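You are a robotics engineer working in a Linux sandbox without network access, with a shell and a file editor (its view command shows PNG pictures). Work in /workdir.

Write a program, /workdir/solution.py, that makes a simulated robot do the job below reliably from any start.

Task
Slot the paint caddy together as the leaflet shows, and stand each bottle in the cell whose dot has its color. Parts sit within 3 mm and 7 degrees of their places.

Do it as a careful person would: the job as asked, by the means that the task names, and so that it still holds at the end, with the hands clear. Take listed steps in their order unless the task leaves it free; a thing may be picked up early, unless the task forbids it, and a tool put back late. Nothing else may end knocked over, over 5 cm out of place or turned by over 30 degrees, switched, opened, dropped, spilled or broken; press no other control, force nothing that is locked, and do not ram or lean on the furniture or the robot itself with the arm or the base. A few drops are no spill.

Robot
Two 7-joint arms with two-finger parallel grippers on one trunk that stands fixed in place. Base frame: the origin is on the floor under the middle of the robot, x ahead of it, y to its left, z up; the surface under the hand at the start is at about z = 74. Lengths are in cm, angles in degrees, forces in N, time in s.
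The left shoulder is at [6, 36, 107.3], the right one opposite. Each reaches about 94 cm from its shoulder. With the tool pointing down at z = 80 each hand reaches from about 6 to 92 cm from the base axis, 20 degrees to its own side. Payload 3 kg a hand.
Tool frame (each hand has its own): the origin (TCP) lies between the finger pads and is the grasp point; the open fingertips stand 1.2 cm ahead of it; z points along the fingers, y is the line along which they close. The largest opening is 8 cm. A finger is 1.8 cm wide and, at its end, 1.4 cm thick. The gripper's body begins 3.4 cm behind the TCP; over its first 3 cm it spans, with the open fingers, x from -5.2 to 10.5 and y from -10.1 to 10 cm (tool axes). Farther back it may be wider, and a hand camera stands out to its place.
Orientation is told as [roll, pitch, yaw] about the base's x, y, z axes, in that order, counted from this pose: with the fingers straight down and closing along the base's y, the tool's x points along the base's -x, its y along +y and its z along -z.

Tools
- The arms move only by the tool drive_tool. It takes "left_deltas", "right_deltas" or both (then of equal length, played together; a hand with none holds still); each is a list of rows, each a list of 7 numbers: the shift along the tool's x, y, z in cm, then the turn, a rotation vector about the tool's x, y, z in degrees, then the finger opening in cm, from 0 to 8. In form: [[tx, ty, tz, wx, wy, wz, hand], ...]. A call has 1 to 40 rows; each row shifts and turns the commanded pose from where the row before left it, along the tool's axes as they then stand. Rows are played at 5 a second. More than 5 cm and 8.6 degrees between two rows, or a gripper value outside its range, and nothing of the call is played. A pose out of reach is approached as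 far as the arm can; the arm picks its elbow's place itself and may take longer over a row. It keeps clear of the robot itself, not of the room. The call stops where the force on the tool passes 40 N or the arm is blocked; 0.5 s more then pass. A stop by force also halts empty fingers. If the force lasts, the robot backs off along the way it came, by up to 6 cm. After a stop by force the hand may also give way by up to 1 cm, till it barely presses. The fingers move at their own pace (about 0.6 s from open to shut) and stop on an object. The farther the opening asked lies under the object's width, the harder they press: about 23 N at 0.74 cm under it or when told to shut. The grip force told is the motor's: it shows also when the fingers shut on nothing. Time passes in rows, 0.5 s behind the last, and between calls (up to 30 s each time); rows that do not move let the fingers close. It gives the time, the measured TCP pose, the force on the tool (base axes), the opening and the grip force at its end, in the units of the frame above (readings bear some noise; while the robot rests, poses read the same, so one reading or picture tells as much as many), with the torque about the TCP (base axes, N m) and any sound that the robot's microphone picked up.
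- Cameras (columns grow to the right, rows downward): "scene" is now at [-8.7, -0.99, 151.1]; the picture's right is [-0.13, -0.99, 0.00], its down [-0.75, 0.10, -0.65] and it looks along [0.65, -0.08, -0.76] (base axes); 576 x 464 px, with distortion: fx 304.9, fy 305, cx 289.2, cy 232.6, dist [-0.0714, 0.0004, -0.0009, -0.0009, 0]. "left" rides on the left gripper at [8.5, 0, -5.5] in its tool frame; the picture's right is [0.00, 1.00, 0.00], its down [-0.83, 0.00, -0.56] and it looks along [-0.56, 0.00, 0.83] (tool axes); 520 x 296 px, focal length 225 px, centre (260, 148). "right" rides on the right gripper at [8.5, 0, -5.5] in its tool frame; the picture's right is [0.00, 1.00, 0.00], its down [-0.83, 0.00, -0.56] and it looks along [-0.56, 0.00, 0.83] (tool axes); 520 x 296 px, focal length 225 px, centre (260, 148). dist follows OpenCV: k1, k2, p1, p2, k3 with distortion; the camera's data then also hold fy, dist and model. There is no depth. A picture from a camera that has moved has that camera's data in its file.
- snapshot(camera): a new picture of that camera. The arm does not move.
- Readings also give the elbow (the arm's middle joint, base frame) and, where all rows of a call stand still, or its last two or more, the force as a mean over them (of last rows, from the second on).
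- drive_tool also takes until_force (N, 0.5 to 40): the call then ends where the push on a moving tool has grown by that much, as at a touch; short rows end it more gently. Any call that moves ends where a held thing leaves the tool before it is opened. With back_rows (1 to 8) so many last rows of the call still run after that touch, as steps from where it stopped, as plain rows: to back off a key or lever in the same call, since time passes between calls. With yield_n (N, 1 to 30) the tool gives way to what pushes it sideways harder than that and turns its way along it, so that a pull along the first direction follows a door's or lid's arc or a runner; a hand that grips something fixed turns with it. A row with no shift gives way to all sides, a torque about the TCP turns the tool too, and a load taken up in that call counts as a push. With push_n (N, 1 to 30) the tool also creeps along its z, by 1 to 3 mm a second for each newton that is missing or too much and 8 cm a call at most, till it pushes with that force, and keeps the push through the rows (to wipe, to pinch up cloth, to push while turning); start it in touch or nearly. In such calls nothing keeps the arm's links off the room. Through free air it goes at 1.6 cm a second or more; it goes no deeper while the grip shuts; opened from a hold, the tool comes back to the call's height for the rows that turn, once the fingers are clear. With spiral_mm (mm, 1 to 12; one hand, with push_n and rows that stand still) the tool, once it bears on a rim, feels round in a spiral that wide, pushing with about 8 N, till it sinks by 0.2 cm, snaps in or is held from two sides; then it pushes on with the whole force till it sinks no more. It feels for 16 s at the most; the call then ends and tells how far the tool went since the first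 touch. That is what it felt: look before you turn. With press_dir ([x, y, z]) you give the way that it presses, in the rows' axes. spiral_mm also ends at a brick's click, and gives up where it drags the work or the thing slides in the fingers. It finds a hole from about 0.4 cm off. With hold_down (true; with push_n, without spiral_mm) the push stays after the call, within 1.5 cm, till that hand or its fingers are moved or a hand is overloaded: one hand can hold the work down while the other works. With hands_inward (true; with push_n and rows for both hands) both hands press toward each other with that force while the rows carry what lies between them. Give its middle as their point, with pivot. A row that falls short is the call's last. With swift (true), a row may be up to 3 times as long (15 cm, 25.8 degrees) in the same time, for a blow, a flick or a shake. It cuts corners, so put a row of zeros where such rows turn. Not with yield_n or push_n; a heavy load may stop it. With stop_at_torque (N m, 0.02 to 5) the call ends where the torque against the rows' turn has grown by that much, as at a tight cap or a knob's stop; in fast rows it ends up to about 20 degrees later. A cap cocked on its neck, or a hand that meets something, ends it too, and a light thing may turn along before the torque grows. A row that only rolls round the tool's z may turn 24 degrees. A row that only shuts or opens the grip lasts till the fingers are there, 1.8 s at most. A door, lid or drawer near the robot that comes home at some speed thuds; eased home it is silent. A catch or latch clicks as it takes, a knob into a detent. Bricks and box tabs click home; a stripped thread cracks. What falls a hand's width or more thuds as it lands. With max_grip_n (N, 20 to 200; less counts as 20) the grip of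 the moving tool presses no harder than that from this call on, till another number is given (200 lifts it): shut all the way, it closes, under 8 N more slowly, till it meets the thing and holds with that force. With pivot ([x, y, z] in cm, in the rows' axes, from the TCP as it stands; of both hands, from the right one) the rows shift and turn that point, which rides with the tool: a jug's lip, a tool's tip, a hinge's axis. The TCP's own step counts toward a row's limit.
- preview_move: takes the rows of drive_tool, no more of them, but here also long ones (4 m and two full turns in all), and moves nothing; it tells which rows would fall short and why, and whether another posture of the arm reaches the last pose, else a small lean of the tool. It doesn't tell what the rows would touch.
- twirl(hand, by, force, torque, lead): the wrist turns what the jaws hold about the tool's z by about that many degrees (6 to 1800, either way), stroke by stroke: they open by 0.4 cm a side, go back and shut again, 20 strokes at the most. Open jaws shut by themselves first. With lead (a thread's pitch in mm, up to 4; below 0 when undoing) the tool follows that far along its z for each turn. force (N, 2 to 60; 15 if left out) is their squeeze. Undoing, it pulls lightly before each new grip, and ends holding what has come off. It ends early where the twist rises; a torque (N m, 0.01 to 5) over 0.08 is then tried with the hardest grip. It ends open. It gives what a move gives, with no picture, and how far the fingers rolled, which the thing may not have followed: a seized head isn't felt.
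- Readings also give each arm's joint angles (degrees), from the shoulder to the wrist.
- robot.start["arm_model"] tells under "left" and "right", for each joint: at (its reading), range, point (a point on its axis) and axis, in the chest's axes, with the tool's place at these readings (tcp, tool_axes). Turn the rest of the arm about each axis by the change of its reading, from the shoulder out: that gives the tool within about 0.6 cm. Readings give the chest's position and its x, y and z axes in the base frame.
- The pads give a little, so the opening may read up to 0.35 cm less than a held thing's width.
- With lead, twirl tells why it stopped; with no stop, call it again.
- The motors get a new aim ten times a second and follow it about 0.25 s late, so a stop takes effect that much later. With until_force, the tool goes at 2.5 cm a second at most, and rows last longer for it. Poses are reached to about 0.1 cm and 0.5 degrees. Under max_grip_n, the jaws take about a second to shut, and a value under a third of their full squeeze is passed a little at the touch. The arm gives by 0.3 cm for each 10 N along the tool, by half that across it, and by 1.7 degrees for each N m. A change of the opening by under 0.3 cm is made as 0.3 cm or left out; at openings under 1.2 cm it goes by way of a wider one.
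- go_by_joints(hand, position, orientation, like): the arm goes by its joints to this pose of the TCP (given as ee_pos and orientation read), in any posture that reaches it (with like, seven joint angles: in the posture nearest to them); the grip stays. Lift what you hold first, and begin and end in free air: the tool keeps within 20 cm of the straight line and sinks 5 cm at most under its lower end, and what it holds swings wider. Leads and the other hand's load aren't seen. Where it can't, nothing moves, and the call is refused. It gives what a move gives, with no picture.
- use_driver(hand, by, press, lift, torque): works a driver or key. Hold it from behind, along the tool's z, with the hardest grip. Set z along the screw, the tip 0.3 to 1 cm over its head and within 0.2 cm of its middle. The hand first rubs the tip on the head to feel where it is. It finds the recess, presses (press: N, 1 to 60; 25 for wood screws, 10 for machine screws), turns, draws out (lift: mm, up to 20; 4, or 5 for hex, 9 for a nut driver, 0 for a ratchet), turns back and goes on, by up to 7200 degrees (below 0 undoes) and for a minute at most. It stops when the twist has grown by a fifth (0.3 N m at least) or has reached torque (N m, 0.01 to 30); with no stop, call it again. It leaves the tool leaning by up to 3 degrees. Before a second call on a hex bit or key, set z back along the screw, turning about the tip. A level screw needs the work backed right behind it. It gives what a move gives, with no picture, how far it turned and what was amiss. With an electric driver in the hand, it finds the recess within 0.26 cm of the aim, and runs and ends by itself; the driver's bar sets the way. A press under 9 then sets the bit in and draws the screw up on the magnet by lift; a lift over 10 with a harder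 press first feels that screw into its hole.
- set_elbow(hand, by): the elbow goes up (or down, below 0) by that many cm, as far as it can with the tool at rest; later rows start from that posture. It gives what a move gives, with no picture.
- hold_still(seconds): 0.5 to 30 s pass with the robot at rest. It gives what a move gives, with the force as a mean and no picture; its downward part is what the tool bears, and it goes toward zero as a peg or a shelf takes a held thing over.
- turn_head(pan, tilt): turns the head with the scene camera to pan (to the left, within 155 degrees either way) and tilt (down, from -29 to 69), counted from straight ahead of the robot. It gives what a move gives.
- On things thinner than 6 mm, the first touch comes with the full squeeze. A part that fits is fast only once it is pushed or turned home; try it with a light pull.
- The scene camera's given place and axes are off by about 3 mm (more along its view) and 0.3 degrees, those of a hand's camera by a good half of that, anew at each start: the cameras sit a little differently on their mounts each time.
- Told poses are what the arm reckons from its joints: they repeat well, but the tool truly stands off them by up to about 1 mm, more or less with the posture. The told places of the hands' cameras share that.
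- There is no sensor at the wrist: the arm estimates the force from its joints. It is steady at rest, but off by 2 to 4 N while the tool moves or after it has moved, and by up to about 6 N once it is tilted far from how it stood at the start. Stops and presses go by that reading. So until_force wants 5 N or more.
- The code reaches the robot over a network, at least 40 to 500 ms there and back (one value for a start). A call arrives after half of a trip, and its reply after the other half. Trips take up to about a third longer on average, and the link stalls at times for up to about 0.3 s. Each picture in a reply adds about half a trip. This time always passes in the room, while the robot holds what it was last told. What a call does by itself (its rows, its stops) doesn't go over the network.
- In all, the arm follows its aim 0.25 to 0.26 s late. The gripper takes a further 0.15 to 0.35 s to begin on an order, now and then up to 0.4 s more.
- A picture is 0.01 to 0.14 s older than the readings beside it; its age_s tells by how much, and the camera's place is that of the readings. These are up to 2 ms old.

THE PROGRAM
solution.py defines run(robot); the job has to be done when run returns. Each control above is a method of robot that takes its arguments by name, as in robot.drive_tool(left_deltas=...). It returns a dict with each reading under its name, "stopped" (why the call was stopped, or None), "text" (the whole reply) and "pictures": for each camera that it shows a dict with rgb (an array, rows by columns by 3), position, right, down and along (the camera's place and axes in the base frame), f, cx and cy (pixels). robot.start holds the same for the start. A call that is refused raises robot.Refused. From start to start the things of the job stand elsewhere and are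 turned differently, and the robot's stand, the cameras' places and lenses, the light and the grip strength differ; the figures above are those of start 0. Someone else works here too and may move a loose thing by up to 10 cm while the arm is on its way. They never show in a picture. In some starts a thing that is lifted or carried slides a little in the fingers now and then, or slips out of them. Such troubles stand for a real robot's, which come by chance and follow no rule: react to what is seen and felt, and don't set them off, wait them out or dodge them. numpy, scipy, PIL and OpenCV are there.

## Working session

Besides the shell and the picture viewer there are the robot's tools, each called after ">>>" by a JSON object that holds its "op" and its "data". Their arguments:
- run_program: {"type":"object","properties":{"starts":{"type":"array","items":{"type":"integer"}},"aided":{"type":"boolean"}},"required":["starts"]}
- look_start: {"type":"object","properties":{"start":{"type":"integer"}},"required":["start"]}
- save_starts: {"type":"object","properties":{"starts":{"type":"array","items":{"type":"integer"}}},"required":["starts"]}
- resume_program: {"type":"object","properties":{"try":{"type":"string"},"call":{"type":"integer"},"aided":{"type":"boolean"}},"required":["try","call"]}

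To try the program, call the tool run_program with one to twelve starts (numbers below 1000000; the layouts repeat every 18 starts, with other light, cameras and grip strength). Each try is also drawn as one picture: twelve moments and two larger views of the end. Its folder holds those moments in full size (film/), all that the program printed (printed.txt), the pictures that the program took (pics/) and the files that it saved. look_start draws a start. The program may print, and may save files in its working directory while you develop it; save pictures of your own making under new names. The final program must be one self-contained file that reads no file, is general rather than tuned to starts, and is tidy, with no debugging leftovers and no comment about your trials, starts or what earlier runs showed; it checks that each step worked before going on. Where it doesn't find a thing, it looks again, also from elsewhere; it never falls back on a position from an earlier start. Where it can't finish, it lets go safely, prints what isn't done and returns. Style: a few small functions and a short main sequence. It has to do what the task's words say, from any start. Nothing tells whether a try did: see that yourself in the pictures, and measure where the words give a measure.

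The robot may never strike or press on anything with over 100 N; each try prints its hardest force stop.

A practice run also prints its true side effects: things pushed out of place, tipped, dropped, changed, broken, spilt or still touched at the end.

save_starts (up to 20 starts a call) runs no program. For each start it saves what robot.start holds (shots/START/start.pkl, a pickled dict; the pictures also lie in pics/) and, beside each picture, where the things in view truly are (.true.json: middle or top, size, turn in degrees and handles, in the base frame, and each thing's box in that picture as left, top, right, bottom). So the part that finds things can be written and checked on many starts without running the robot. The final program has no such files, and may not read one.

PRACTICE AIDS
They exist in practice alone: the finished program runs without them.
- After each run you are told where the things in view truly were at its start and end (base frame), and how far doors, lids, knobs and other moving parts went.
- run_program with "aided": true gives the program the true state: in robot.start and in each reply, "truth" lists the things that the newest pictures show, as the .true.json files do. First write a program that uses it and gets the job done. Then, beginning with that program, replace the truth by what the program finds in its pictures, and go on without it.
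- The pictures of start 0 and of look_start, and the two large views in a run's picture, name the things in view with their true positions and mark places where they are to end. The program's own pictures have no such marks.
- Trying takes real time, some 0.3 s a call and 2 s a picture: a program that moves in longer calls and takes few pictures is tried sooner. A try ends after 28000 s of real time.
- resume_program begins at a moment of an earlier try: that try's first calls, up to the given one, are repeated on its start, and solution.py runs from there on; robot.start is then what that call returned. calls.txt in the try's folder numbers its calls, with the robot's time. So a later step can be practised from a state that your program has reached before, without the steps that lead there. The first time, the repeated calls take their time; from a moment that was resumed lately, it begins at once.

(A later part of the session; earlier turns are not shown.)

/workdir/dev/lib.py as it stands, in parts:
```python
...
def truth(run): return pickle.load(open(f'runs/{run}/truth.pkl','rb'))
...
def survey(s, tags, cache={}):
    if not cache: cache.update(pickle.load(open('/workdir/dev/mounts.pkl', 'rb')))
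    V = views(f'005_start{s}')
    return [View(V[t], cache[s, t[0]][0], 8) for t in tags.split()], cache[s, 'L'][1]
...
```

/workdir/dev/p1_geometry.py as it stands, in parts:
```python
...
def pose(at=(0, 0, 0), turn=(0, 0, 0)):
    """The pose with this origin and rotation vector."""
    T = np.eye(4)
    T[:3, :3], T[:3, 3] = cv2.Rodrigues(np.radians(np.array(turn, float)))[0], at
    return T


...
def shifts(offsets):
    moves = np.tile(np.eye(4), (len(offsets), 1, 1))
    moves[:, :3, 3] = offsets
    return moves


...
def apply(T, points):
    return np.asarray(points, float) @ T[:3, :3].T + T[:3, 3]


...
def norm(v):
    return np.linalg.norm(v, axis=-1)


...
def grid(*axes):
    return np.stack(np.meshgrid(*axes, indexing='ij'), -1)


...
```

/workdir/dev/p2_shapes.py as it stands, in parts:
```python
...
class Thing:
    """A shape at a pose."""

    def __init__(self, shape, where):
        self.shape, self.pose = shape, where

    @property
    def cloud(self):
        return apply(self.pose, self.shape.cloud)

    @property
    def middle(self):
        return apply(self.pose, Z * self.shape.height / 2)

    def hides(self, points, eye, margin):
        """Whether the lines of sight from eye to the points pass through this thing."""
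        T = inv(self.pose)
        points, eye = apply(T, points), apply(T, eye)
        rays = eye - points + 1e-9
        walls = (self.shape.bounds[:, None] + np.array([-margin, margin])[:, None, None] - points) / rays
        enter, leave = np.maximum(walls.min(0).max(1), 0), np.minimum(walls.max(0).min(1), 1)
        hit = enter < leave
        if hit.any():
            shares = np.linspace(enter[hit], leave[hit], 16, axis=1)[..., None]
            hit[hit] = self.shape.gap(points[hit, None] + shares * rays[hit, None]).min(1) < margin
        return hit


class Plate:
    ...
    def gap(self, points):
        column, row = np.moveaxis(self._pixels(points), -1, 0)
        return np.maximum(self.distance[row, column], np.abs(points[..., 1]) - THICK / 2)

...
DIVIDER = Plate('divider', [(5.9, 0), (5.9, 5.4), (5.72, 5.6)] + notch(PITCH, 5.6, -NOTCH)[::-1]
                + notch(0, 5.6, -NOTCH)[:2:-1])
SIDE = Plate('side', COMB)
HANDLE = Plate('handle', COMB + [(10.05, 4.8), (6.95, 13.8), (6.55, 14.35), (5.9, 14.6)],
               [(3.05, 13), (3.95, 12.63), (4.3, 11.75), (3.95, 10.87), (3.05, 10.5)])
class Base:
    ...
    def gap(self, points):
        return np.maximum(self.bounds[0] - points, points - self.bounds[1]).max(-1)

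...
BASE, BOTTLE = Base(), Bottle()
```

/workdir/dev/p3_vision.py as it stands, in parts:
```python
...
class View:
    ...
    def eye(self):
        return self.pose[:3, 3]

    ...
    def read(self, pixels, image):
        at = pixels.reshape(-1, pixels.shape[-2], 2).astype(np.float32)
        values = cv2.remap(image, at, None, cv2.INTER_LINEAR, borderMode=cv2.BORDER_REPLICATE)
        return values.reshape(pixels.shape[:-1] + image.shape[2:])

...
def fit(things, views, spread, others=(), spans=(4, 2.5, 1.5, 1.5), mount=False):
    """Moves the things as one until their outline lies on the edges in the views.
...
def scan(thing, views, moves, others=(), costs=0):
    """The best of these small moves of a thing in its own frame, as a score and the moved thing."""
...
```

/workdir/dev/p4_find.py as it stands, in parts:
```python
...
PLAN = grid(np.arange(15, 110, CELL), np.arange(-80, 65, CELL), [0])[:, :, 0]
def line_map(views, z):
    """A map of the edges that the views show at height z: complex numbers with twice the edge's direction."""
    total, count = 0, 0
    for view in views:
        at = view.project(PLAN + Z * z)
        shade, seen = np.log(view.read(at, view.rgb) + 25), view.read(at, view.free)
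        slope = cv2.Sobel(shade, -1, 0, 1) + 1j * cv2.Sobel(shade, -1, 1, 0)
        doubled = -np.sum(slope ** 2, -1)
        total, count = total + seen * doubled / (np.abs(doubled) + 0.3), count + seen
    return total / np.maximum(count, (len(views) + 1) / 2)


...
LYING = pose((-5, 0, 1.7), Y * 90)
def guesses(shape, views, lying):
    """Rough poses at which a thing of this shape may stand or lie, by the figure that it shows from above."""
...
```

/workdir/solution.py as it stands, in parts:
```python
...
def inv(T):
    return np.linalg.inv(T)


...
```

View /workdir/v/a.png

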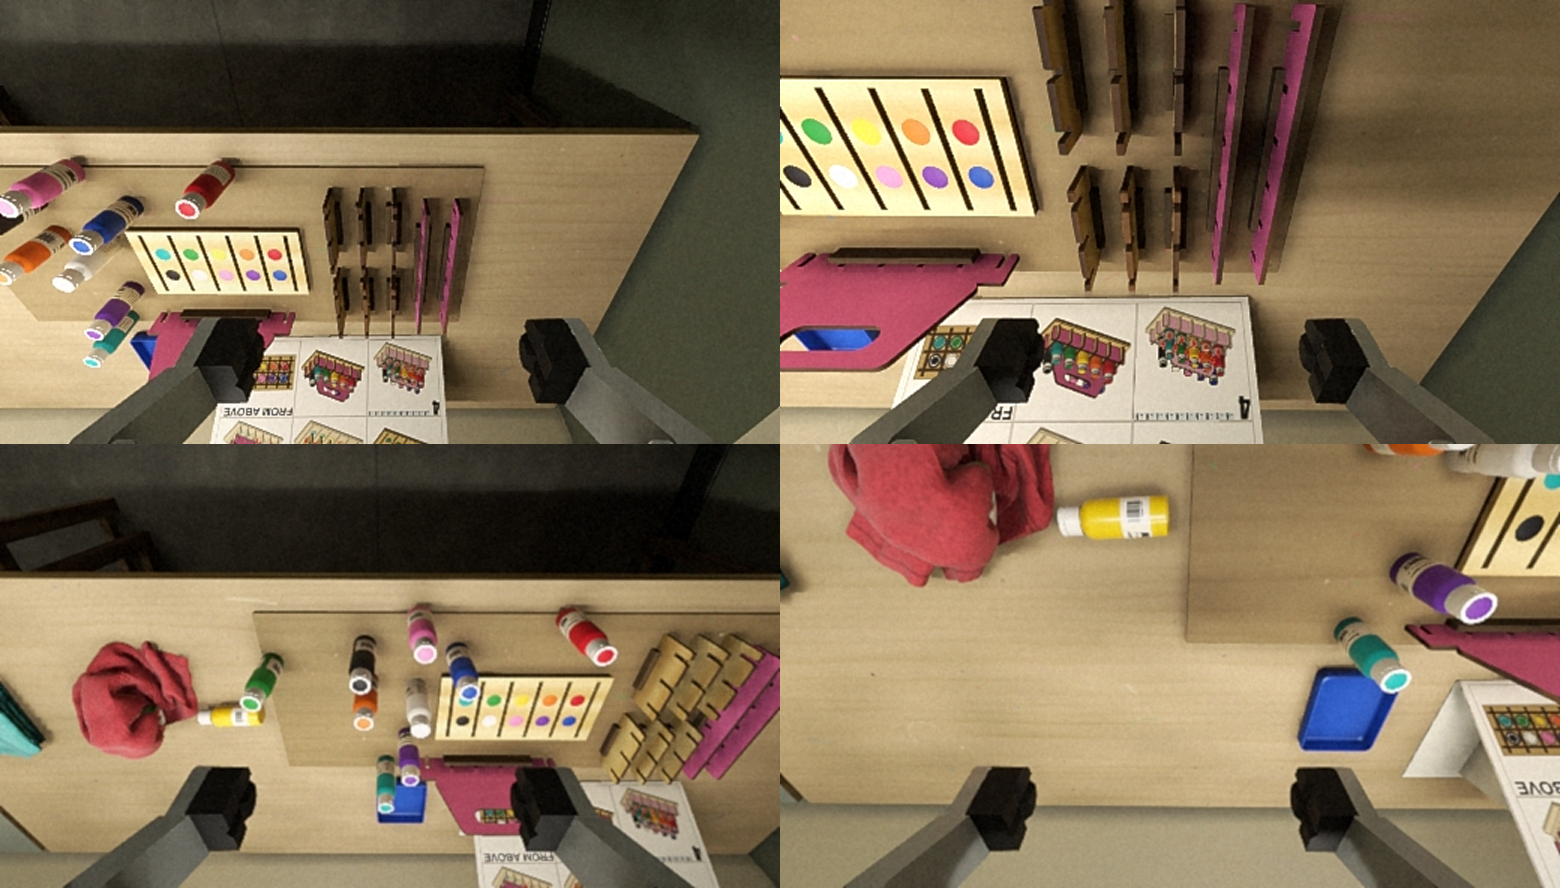

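```bash
cd /workdir; grep -h "w 0\.\|w 2\." runs/007_start23/moves.txt | head -12 | cut -c1-200; sed -n 1,40p dev/e5.py | cut -c1-170; cat >> dev/p4_find.py <<'E'


def refine(thing, views, others, reach):
    """The thing moved level by up to reach, and turned a little, to where the views show it, with a score."""
    steps = grid(np.arange(-reach, reach + 0.01, 0.2), np.arange(-0.8, 0.81, 0.2), [0]).reshape(-1, 3)
    axes = thing.pose[:3, :3] if thing.upright else thing.pose[:3, :3] @ LYING[:3, :3].T
    thing = scan(thing, views, shifts(steps @ axes.T @ thing.pose[:3, :3]), others)[1]
    spread = [0.4, 0.4, 0.1, 0, 0, 2] if thing.upright else [0.15, 0.4, 0.4, 4, 0, 0]
    thing = Thing(thing.shape, fit([thing], views, spread, others, spans=(3, 2, 1.5))[0])
    return scan(thing, views, np.eye(4)[None], others)


def overlap(thing, others):
    """Whether a thing reaches into any of the others."""
    return any(other.shape.gap(apply(inv(other.pose), thing.cloud[::3])).min() < -0.15
               for other in others if norm(other.middle - thing.middle) < 26)
E
python3 - <<'E'
import re
s=open('dev/p2_shapes.py').read()
s=s.replace('''    def hides(self, points, eye, margin):''','''    @property
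    def upright(self):
        return self.pose[2, 2] > 0.9

    def hides(self, points, eye, margin):''')
open('dev/p2_shapes.py','w').write(s)
E
cat > dev/t_find.py <<'E'
import sys; sys.path.insert(0,'dev')
from lib import *
for s in map(int, sys.argv[1:]):
    V,B=survey(s,'L0 L1 L4 L5 L6 R0 R1 R2 R3 R4 R5')
    tr=truth(f'005_start{s}')
    t0=time.process_time()
    known=[Thing(BASE,B)]
    for shape,lying,n in ((HANDLE,0,1),(SIDE,0,2),(DIVIDER,0,6),(BOTTLE,0,10),(BOTTLE,1,2)):
        G=guesses(shape,V,lying); t1=time.process_time()
        reach=0.8 if shape is BOTTLE else 3
        steps = shifts(grid(np.arange(-reach, reach + 0.01, 0.4), np.arange(-0.6, 0.61, 0.3), [0]).reshape(-1, 3) @ (LYING[:3,:3] if lying else np.eye(3)))
        C=sorted((scan(Thing(shape,T),V,steps) for T in G),key=lambda r:-r[0])
        out=[]
        for sc,t in C:
            if len(out)>=n+2: break
            if overlap(t,known): continue
            sc2,t=refine(t,V,known,0.8)
            if overlap(t,known): continue
            d=min(norm(np.array(q['centre'])-t.middle) for q in tr)
            out.append('%.2f/%.2f%s'%(sc,sc2,'' if d<0.5 else '?'))
            if len(out)<=n and (d<.5 or shape is BOTTLE and sc2>.4): known.append(t)
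        print(s,shape.name,lying,'%.1f+%.1f'%(t1-t0,time.process_time()-t1),*out); t0=time.process_time()
E
(python3 dev/t_find.py 0 2 4 > /tmp/a.txt & python3 dev/t_find.py 7 8 11 > /tmp/b.txt; wait; cat /tmp/a.txt /tmp/b.txt)
```

```text
4 5.1 drive l [51.7, 18.51, 96.12] [0.0, 0.0, 0.0] F [0.4, -0.1, -0.9] w 2.46 0.1  
5 6.5 drive l [51.72, 18.47, 83.49] [-0.1, 0.0, 0.0] F [0.7, -0.1, -0.2] w 2.46 0.0  
7 8.2 drive l [51.72, 18.54, 80.37] [-0.1, 0.0, 0.0] F [1.4, -1.5, 1.7] w 2.46 0.1  
8 9.4 drive l [51.72, 18.54, 80.37] [-0.1, 0.0, 0.0] F [1.3, -1.6, 1.7] w 0.53 44.8  
9 10.7 drive l [51.71, 18.5, 82.5] [-0.1, 0.0, 0.0] F [0.9, -1.5, -1.2] w 0.53 45.2  
11 12.5 drive l [51.68, 18.37, 102.0] [0.1, 0.1, -0.1] F [1.3, -0.2, -1.2] w 0.51 45.2  
13 15.0 drive l [55.52, 6.13, 101.9] [0.3, -0.1, 0.0] F [1.9, -0.5, -0.7] w 0.51 45.3  
15 17.6 drive l [51.6, 18.41, 101.98] [-0.3, 0.1, 0.0] F [1.7, 1.0, 0.1] w 0.51 44.9  
17 19.9 drive l [51.73, 18.54, 82.64] [0.1, 0.0, 0.1] F [0.7, 1.3, 0.1] w 0.51 44.8  
19 22.0 drive l [51.74, 18.49, 80.94] [0.2, 0.0, 0.1] F [1.7, 0.3, 0.8] w 0.51 44.9 {'until_force': 7} stopped in row 6 (left hand): the force on the tool changed by as much as was asked; the commande
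20 23.2 drive l [51.74, 18.49, 80.94] [0.2, 0.0, 0.1] F [1.6, 0.2, 0.4] w 2.51 0.1  
21 25.1 drive l [51.63, 18.53, 102.01] [0.1, -0.1, 0.1] F [2.2, -1.7, -1.2] w 2.51 0.1  

def tool(x, y, z, yaw=0, pitch=0): return flat(x, y, z, yaw) @ spin(Y, pitch) @ DOWN
def short(t): return t['name'].replace('sealed ', '').replace(' acrylic bottle', '').replace('short caddy ', '').replace('long caddy ', '').replace('caddy ', '')
def run(robot):
    rd = dict(robot.start); L, R = Hand(robot, 'left', rd), Hand(robot, 'right', rd)
    things = list(robot.start['truth'])
    H = [t for t in things if 'handle' in t['name']][0]['centre']; B = flat(H[0] - 13, H[1] + 3, FLOOR)
    R.move(tool(46, -36, 110)); L.move(tool(46.5, 22, 112))
    def now(h, t, near):
        h.look(); c = [u for u in _NOW['truth'] if u['name'] == t['name']]
        if not c: robot.snapshot(camera='scene'); c = [u for u in _NOW['truth'] if u['name'] == t['name']]
        return min(c, key=lambda u: norm(np.array(u['centre']) - near)) if c else None
    def base(h):
        v = h.look(); m, T = spot_base(v)
        if m > 0.1 and norm(T[:3, 3] - B[:3, 3]) > 0.8: note('BASE MOVED', rel(T), rel(B), m)
    base(L)
    for t in things:
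        c = np.array(t['centre']); name = short(t)
        if t['tilt'] or 'handle' in name: continue
        h = R if 'bottle' in t['name'] else L
        if h is R and L.at[1] < 35: base(L); L.move(tool(46, 40, 110))
        if np.hypot(c[0] - 6, c[1] - 36 * h.sign) > 78: continue
        top = t['foot_top_z'][1]
        h.opening = 4.2 if h is R else 2.5
        h.move(tool(c[0], c[1], 96)); h.move(tool(c[0], c[1], top + 3))
        u = now(h, t, c)
        if u is None or norm(np.array(u['centre']) - c) > 0.25:
            note('MOVED', name, c, u and (u['centre'], u['yaw'], u['tilt'])); h.move(tool(c[0], c[1], 96)); continue
        h.move(tool(c[0], c[1], top - 0.1), step=1); h.grip(0)
        off = c - h.at; out = []
        mid = B[:3, 3] + (-4, 6 * h.sign, 0)
        lost = False
        for goal, step in ((tool(c[0], c[1], top + 2), 1), (tool(c[0], c[1], 102), 4), (tool(mid[0], mid[1], 102), 4), (tool(c[0], c[1], 102), 4), (tool(c[0], c[1], top +
            stop = h.move(goal, step=step); u = now(h, t, h.at + off)
            d = np.array(u['centre']) - h.at - off if u else None
            out.append((d, u and u['tilt'], h.width))
            if stop or h.width < 0.3 or (u and norm(d) > 3):
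                note('LOST', name, len(out), 'at', h.at, 'w', h.width, u and (u['centre'], u['yaw'], u['tilt']), stop); lost = True; break
        if any(d is not None and (norm(d) > 0.25 or tl > 1) for d, tl, w in out[:len(out) - lost]): note('SLID', name, *out)
        elif not lost: note('ok', name)
0 handle 0 2.5+1.3 0.36/0.52 0.21/0.18? 0.21/0.23?
0 side 0 3.1+1.1 0.49/0.54 0.49/0.63 0.36/0.55? 0.32/0.33?
0 divider 0 2.5+1.4 0.42/0.51 0.42/0.58 0.40/0.50 0.38/0.58 0.36/0.57 0.35/0.57 0.19/0.20? 0.18/0.21?
0 bottle 0 0.7+1.3 0.78/0.80 0.76/0.77 0.75/0.76 0.74/0.83 0.73/0.74 0.72/0.73 0.72/0.76? 0.64/0.66? 0.54/0.55? 0.21/0.23? 0.20/0.27? 0.18/0.21?
0 bottle 1 2.1+0.8 0.71/0.76
2 handle 0 2.6+1.4 0.39/0.52 0.23/0.24? 0.23/0.22?
2 side 0 3.6+1.1 0.49/0.51 0.44/0.64 0.41/0.40? 0.39/0.57?
2 divider 0 2.4+1.3 0.54/0.54 0.52/0.56 0.44/0.55 0.40/0.48 0.36/0.49 0.34/0.53 0.26/0.27? 0.24/0.22?
2 bottle 0 0.7+1.4 0.83/0.83 0.82/0.82 0.81/0.83 0.78/0.82 0.75/0.77? 0.72/0.76 0.63/0.68? 0.48/0.53? 0.20/0.20? 0.18/0.18? 0.17/0.18? 0.17/0.17?
2 bottle 1 2.2+1.1 0.71/0.75 0.56/0.70 0.31/0.43? 0.20/0.22?
4 handle 0 2.5+1.2 0.48/0.53 0.24/0.23? 0.22/0.24?
4 side 0 3.0+1.1 0.47/0.50 0.40/0.38? 0.36/0.38? 0.36/0.62
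4 divider 0 2.4+1.4 0.50/0.57 0.44/0.56 0.44/0.53 0.37/0.53 0.36/0.57 0.36/0.56 0.26/0.30? 0.18/0.26?
4 bottle 0 0.7+1.3 0.80/0.79 0.77/0.81 0.77/0.77? 0.75/0.79 0.72/0.73 0.70/0.72 0.67/0.78 0.67/0.73? 0.50/0.56? 0.23/0.25? 0.23/0.24? 0.18/0.21?
4 bottle 1 2.1+0.9 0.65/0.75 0.36/0.49?
7 handle 0 2.5+1.1 0.48/0.48 0.20/0.21? 0.19/0.20?
7 side 0 3.0+1.1 0.48/0.51 0.45/0.67 0.41/0.39? 0.37/0.33?
7 divider 0 2.4+1.4 0.48/0.56 0.45/0.57 0.44/0.54 0.41/0.50 0.35/0.58 0.34/0.52 0.17/0.17? 0.17/0.18?
7 bottle 0 0.7+1.3 0.81/0.80 0.76/0.76 0.75/0.76 0.73/0.72 0.71/0.74? 0.69/0.76 0.68/0.68? 0.63/0.75 0.50/0.55? 0.22/0.16? 0.21/0.23? 0.17/0.16?
7 bottle 1 2.1+1.2 0.66/0.72 0.37/0.44? 0.27/0.14? 0.23/0.16?
8 handle 0 2.5+1.3 0.38/0.51 0.22/0.23? 0.20/0.21?
8 side 0 3.1+1.1 0.48/0.50 0.43/0.64 0.41/0.53? 0.35/0.35?
8 divider 0 2.5+1.3 0.49/0.53 0.48/0.55 0.44/0.54 0.44/0.59 0.42/0.49 0.37/0.52 0.22/0.23? 0.21/0.23?
8 bottle 0 0.7+1.3 0.79/0.81 0.77/0.76 0.77/0.77 0.76/0.76? 0.74/0.78 0.72/0.75 0.67/0.76 0.55/0.55? 0.23/0.23? 0.23/0.23? 0.21/0.20? 0.21/0.17?
8 bottle 1 2.1+1.2 0.33/0.21? 0.32/0.42? 0.32/0.19? 0.28/0.19?
11 handle 0 2.5+1.2 0.35/0.49 0.23/0.29? 0.21/0.29?
11 side 0 3.0+1.1 0.44/0.49 0.43/0.47 0.42/0.40? 0.41/0.41?
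11 divider 0 2.4+1.4 0.48/0.52 0.47/0.52 0.47/0.51 0.43/0.52 0.43/0.52 0.42/0.49 0.18/0.19? 0.17/0.18?
11 bottle 0 0.7+1.3 0.79/0.80 0.78/0.76 0.77/0.78 0.75/0.75 0.74/0.74? 0.74/0.78 0.63/0.65? 0.54/0.53? 0.23/0.23? 0.21/0.21? 0.20/0.31? 0.20/0.21?
11 bottle 1 2.1+1.0 0.70/0.77 0.55/0.66 0.37/0.42? 0.33/0.42?
```

```bash
cd /workdir; python3 - <<'E'
s=open('dev/p4_find.py').read()
s=s.replace('''        shade, seen = np.log(view.read(at, view.rgb) + 25), view.read(at, view.free)
''','''        shade = np.log(view.read(at, view.rgb) + 25)
        seen = view.read(at, view.free) * np.minimum(35 / norm(PLAN + Z * z - view.eye), 1) ** 2
''').replace("return total / np.maximum(count, (len(views) + 1) / 2)","return total / (count + 1)")
s=s.replace('''    thing = Thing(thing.shape, fit([thing], views, spread, others, spans=(3, 2, 1.5))[0])
    return scan(thing, views, np.eye(4)[None], others)''','''    T, share = fit([thing], views, spread, others, spans=(3, 2, 1.5))
    refine.share = share  # DEV
    return scan(Thing(thing.shape, T), views, np.eye(4)[None], others)''')
open('dev/p4_find.py','w').write(s)
s=open('dev/t_find.py').read()
s=s.replace("((HANDLE,0,1),(SIDE,0,2),(DIVIDER,0,6),(BOTTLE,0,10),(BOTTLE,1,2))","((HANDLE,0,1),(DIVIDER,0,6),(SIDE,0,2),(BOTTLE,0,10),(BOTTLE,1,2))")
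s=s.replace("out.append('%.2f/%.2f%s'%(sc,sc2,'' if d<0.5 else '?'))","out.append('%02d/%02d/%02d%s'%(100*sc,100*sc2,100*refine.share,'' if d<0.5 else '?'))")
s=s.replace("print(s,shape.name,lying,'%.1f+%.1f'%(t1-t0,time.process_time()-t1),*out)","print(s,shape.name[0],lying,*(out[-5:] if n==10 else out))")
open('dev/t_find.py','w').write(s)
E
(python3 dev/t_find.py 0 2 4 > /tmp/a.txt & python3 dev/t_find.py 7 8 11 > /tmp/b.txt; wait; cat /tmp/a.txt /tmp/b.txt)
```

```text
0 h 0 35/51/61 24/25/22? 21/20/16?
0 d 0 44/57/66 42/58/66 39/50/61 38/58/68 35/56/60 30/54/61 22/24/15? 22/16/15?
0 s 0 54/50/34? 51/49/34? 50/52/37? 50/49/34?
0 b 0 64/65/56? 54/54/44? 21/23/41? 17/13/10? 16/08/10?
0 b 1 71/75/77
2 h 0 39/52/59 22/21/24? 20/21/20?
2 d 0 53/53/65 53/55/64 40/48/59 39/53/62 37/54/65 35/49/63 28/28/27? 25/27/25?
2 s 0 49/61/66 43/63/66 41/43/37? 41/54/35?
2 b 0 48/53/44? 19/19/34? 18/17/21? 17/18/34? 17/16/16?
2 b 1 71/75/75 55/70/75 18/17/14? 17/15/12?
4 h 0 46/53/61 21/23/32? 20/20/25?
4 d 0 44/58/68 40/55/63 40/53/60 36/52/62 36/56/71 35/55/66 25/29/35? 21/20/23?
4 s 0 46/59/61 39/37/28? 39/36/28? 38/35/28?
4 b 0 67/72/62? 49/55/47? 24/25/40? 22/24/29? 18/20/24?
4 b 1 65/74/79 35/48/42? 19/16/15? 17/18/15?
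7 h 0 44/47/58 18/18/24? 17/19/22?
7 d 0 48/55/65 45/56/65 44/54/67 40/49/65 38/51/68 34/58/72 20/22/28? 20/19/21?
7 s 0 48/61/67 44/67/73 40/38/32? 39/39/31?
7 b 0 63/75/56 50/54/45? 17/17/20? 15/16/15? 15/17/15?
7 b 1 65/71/65 25/24/23? 25/23/23? 25/24/16?
8 h 0 37/51/61 22/22/24? 20/21/21?
8 d 0 53/54/64 48/53/65 47/59/67 45/54/66 42/48/66 36/52/65 24/24/23? 23/23/21?
8 s 0 52/46/38? 48/61/66 45/41/31? 42/63/70
8 b 0 54/55/49? 29/26/23? 24/22/23? 23/22/35? 23/22/35?
8 b 1 68/74/74 64/71/66?
11 h 0 40/32/45? 35/49/56 24/19/24?
11 d 0 48/52/56 47/51/57 42/52/61 41/48/56 41/56/61 39/52/55 18/19/28? 17/13/24?
11 s 0 43/49/55 42/59/57 41/39/30? 40/38/29?
11 b 0 53/53/39? 23/21/36? 21/21/19? 20/21/15? 20/20/13?
11 b 1 70/74/69 61/66/64 20/20/12? 20/20/12?
```

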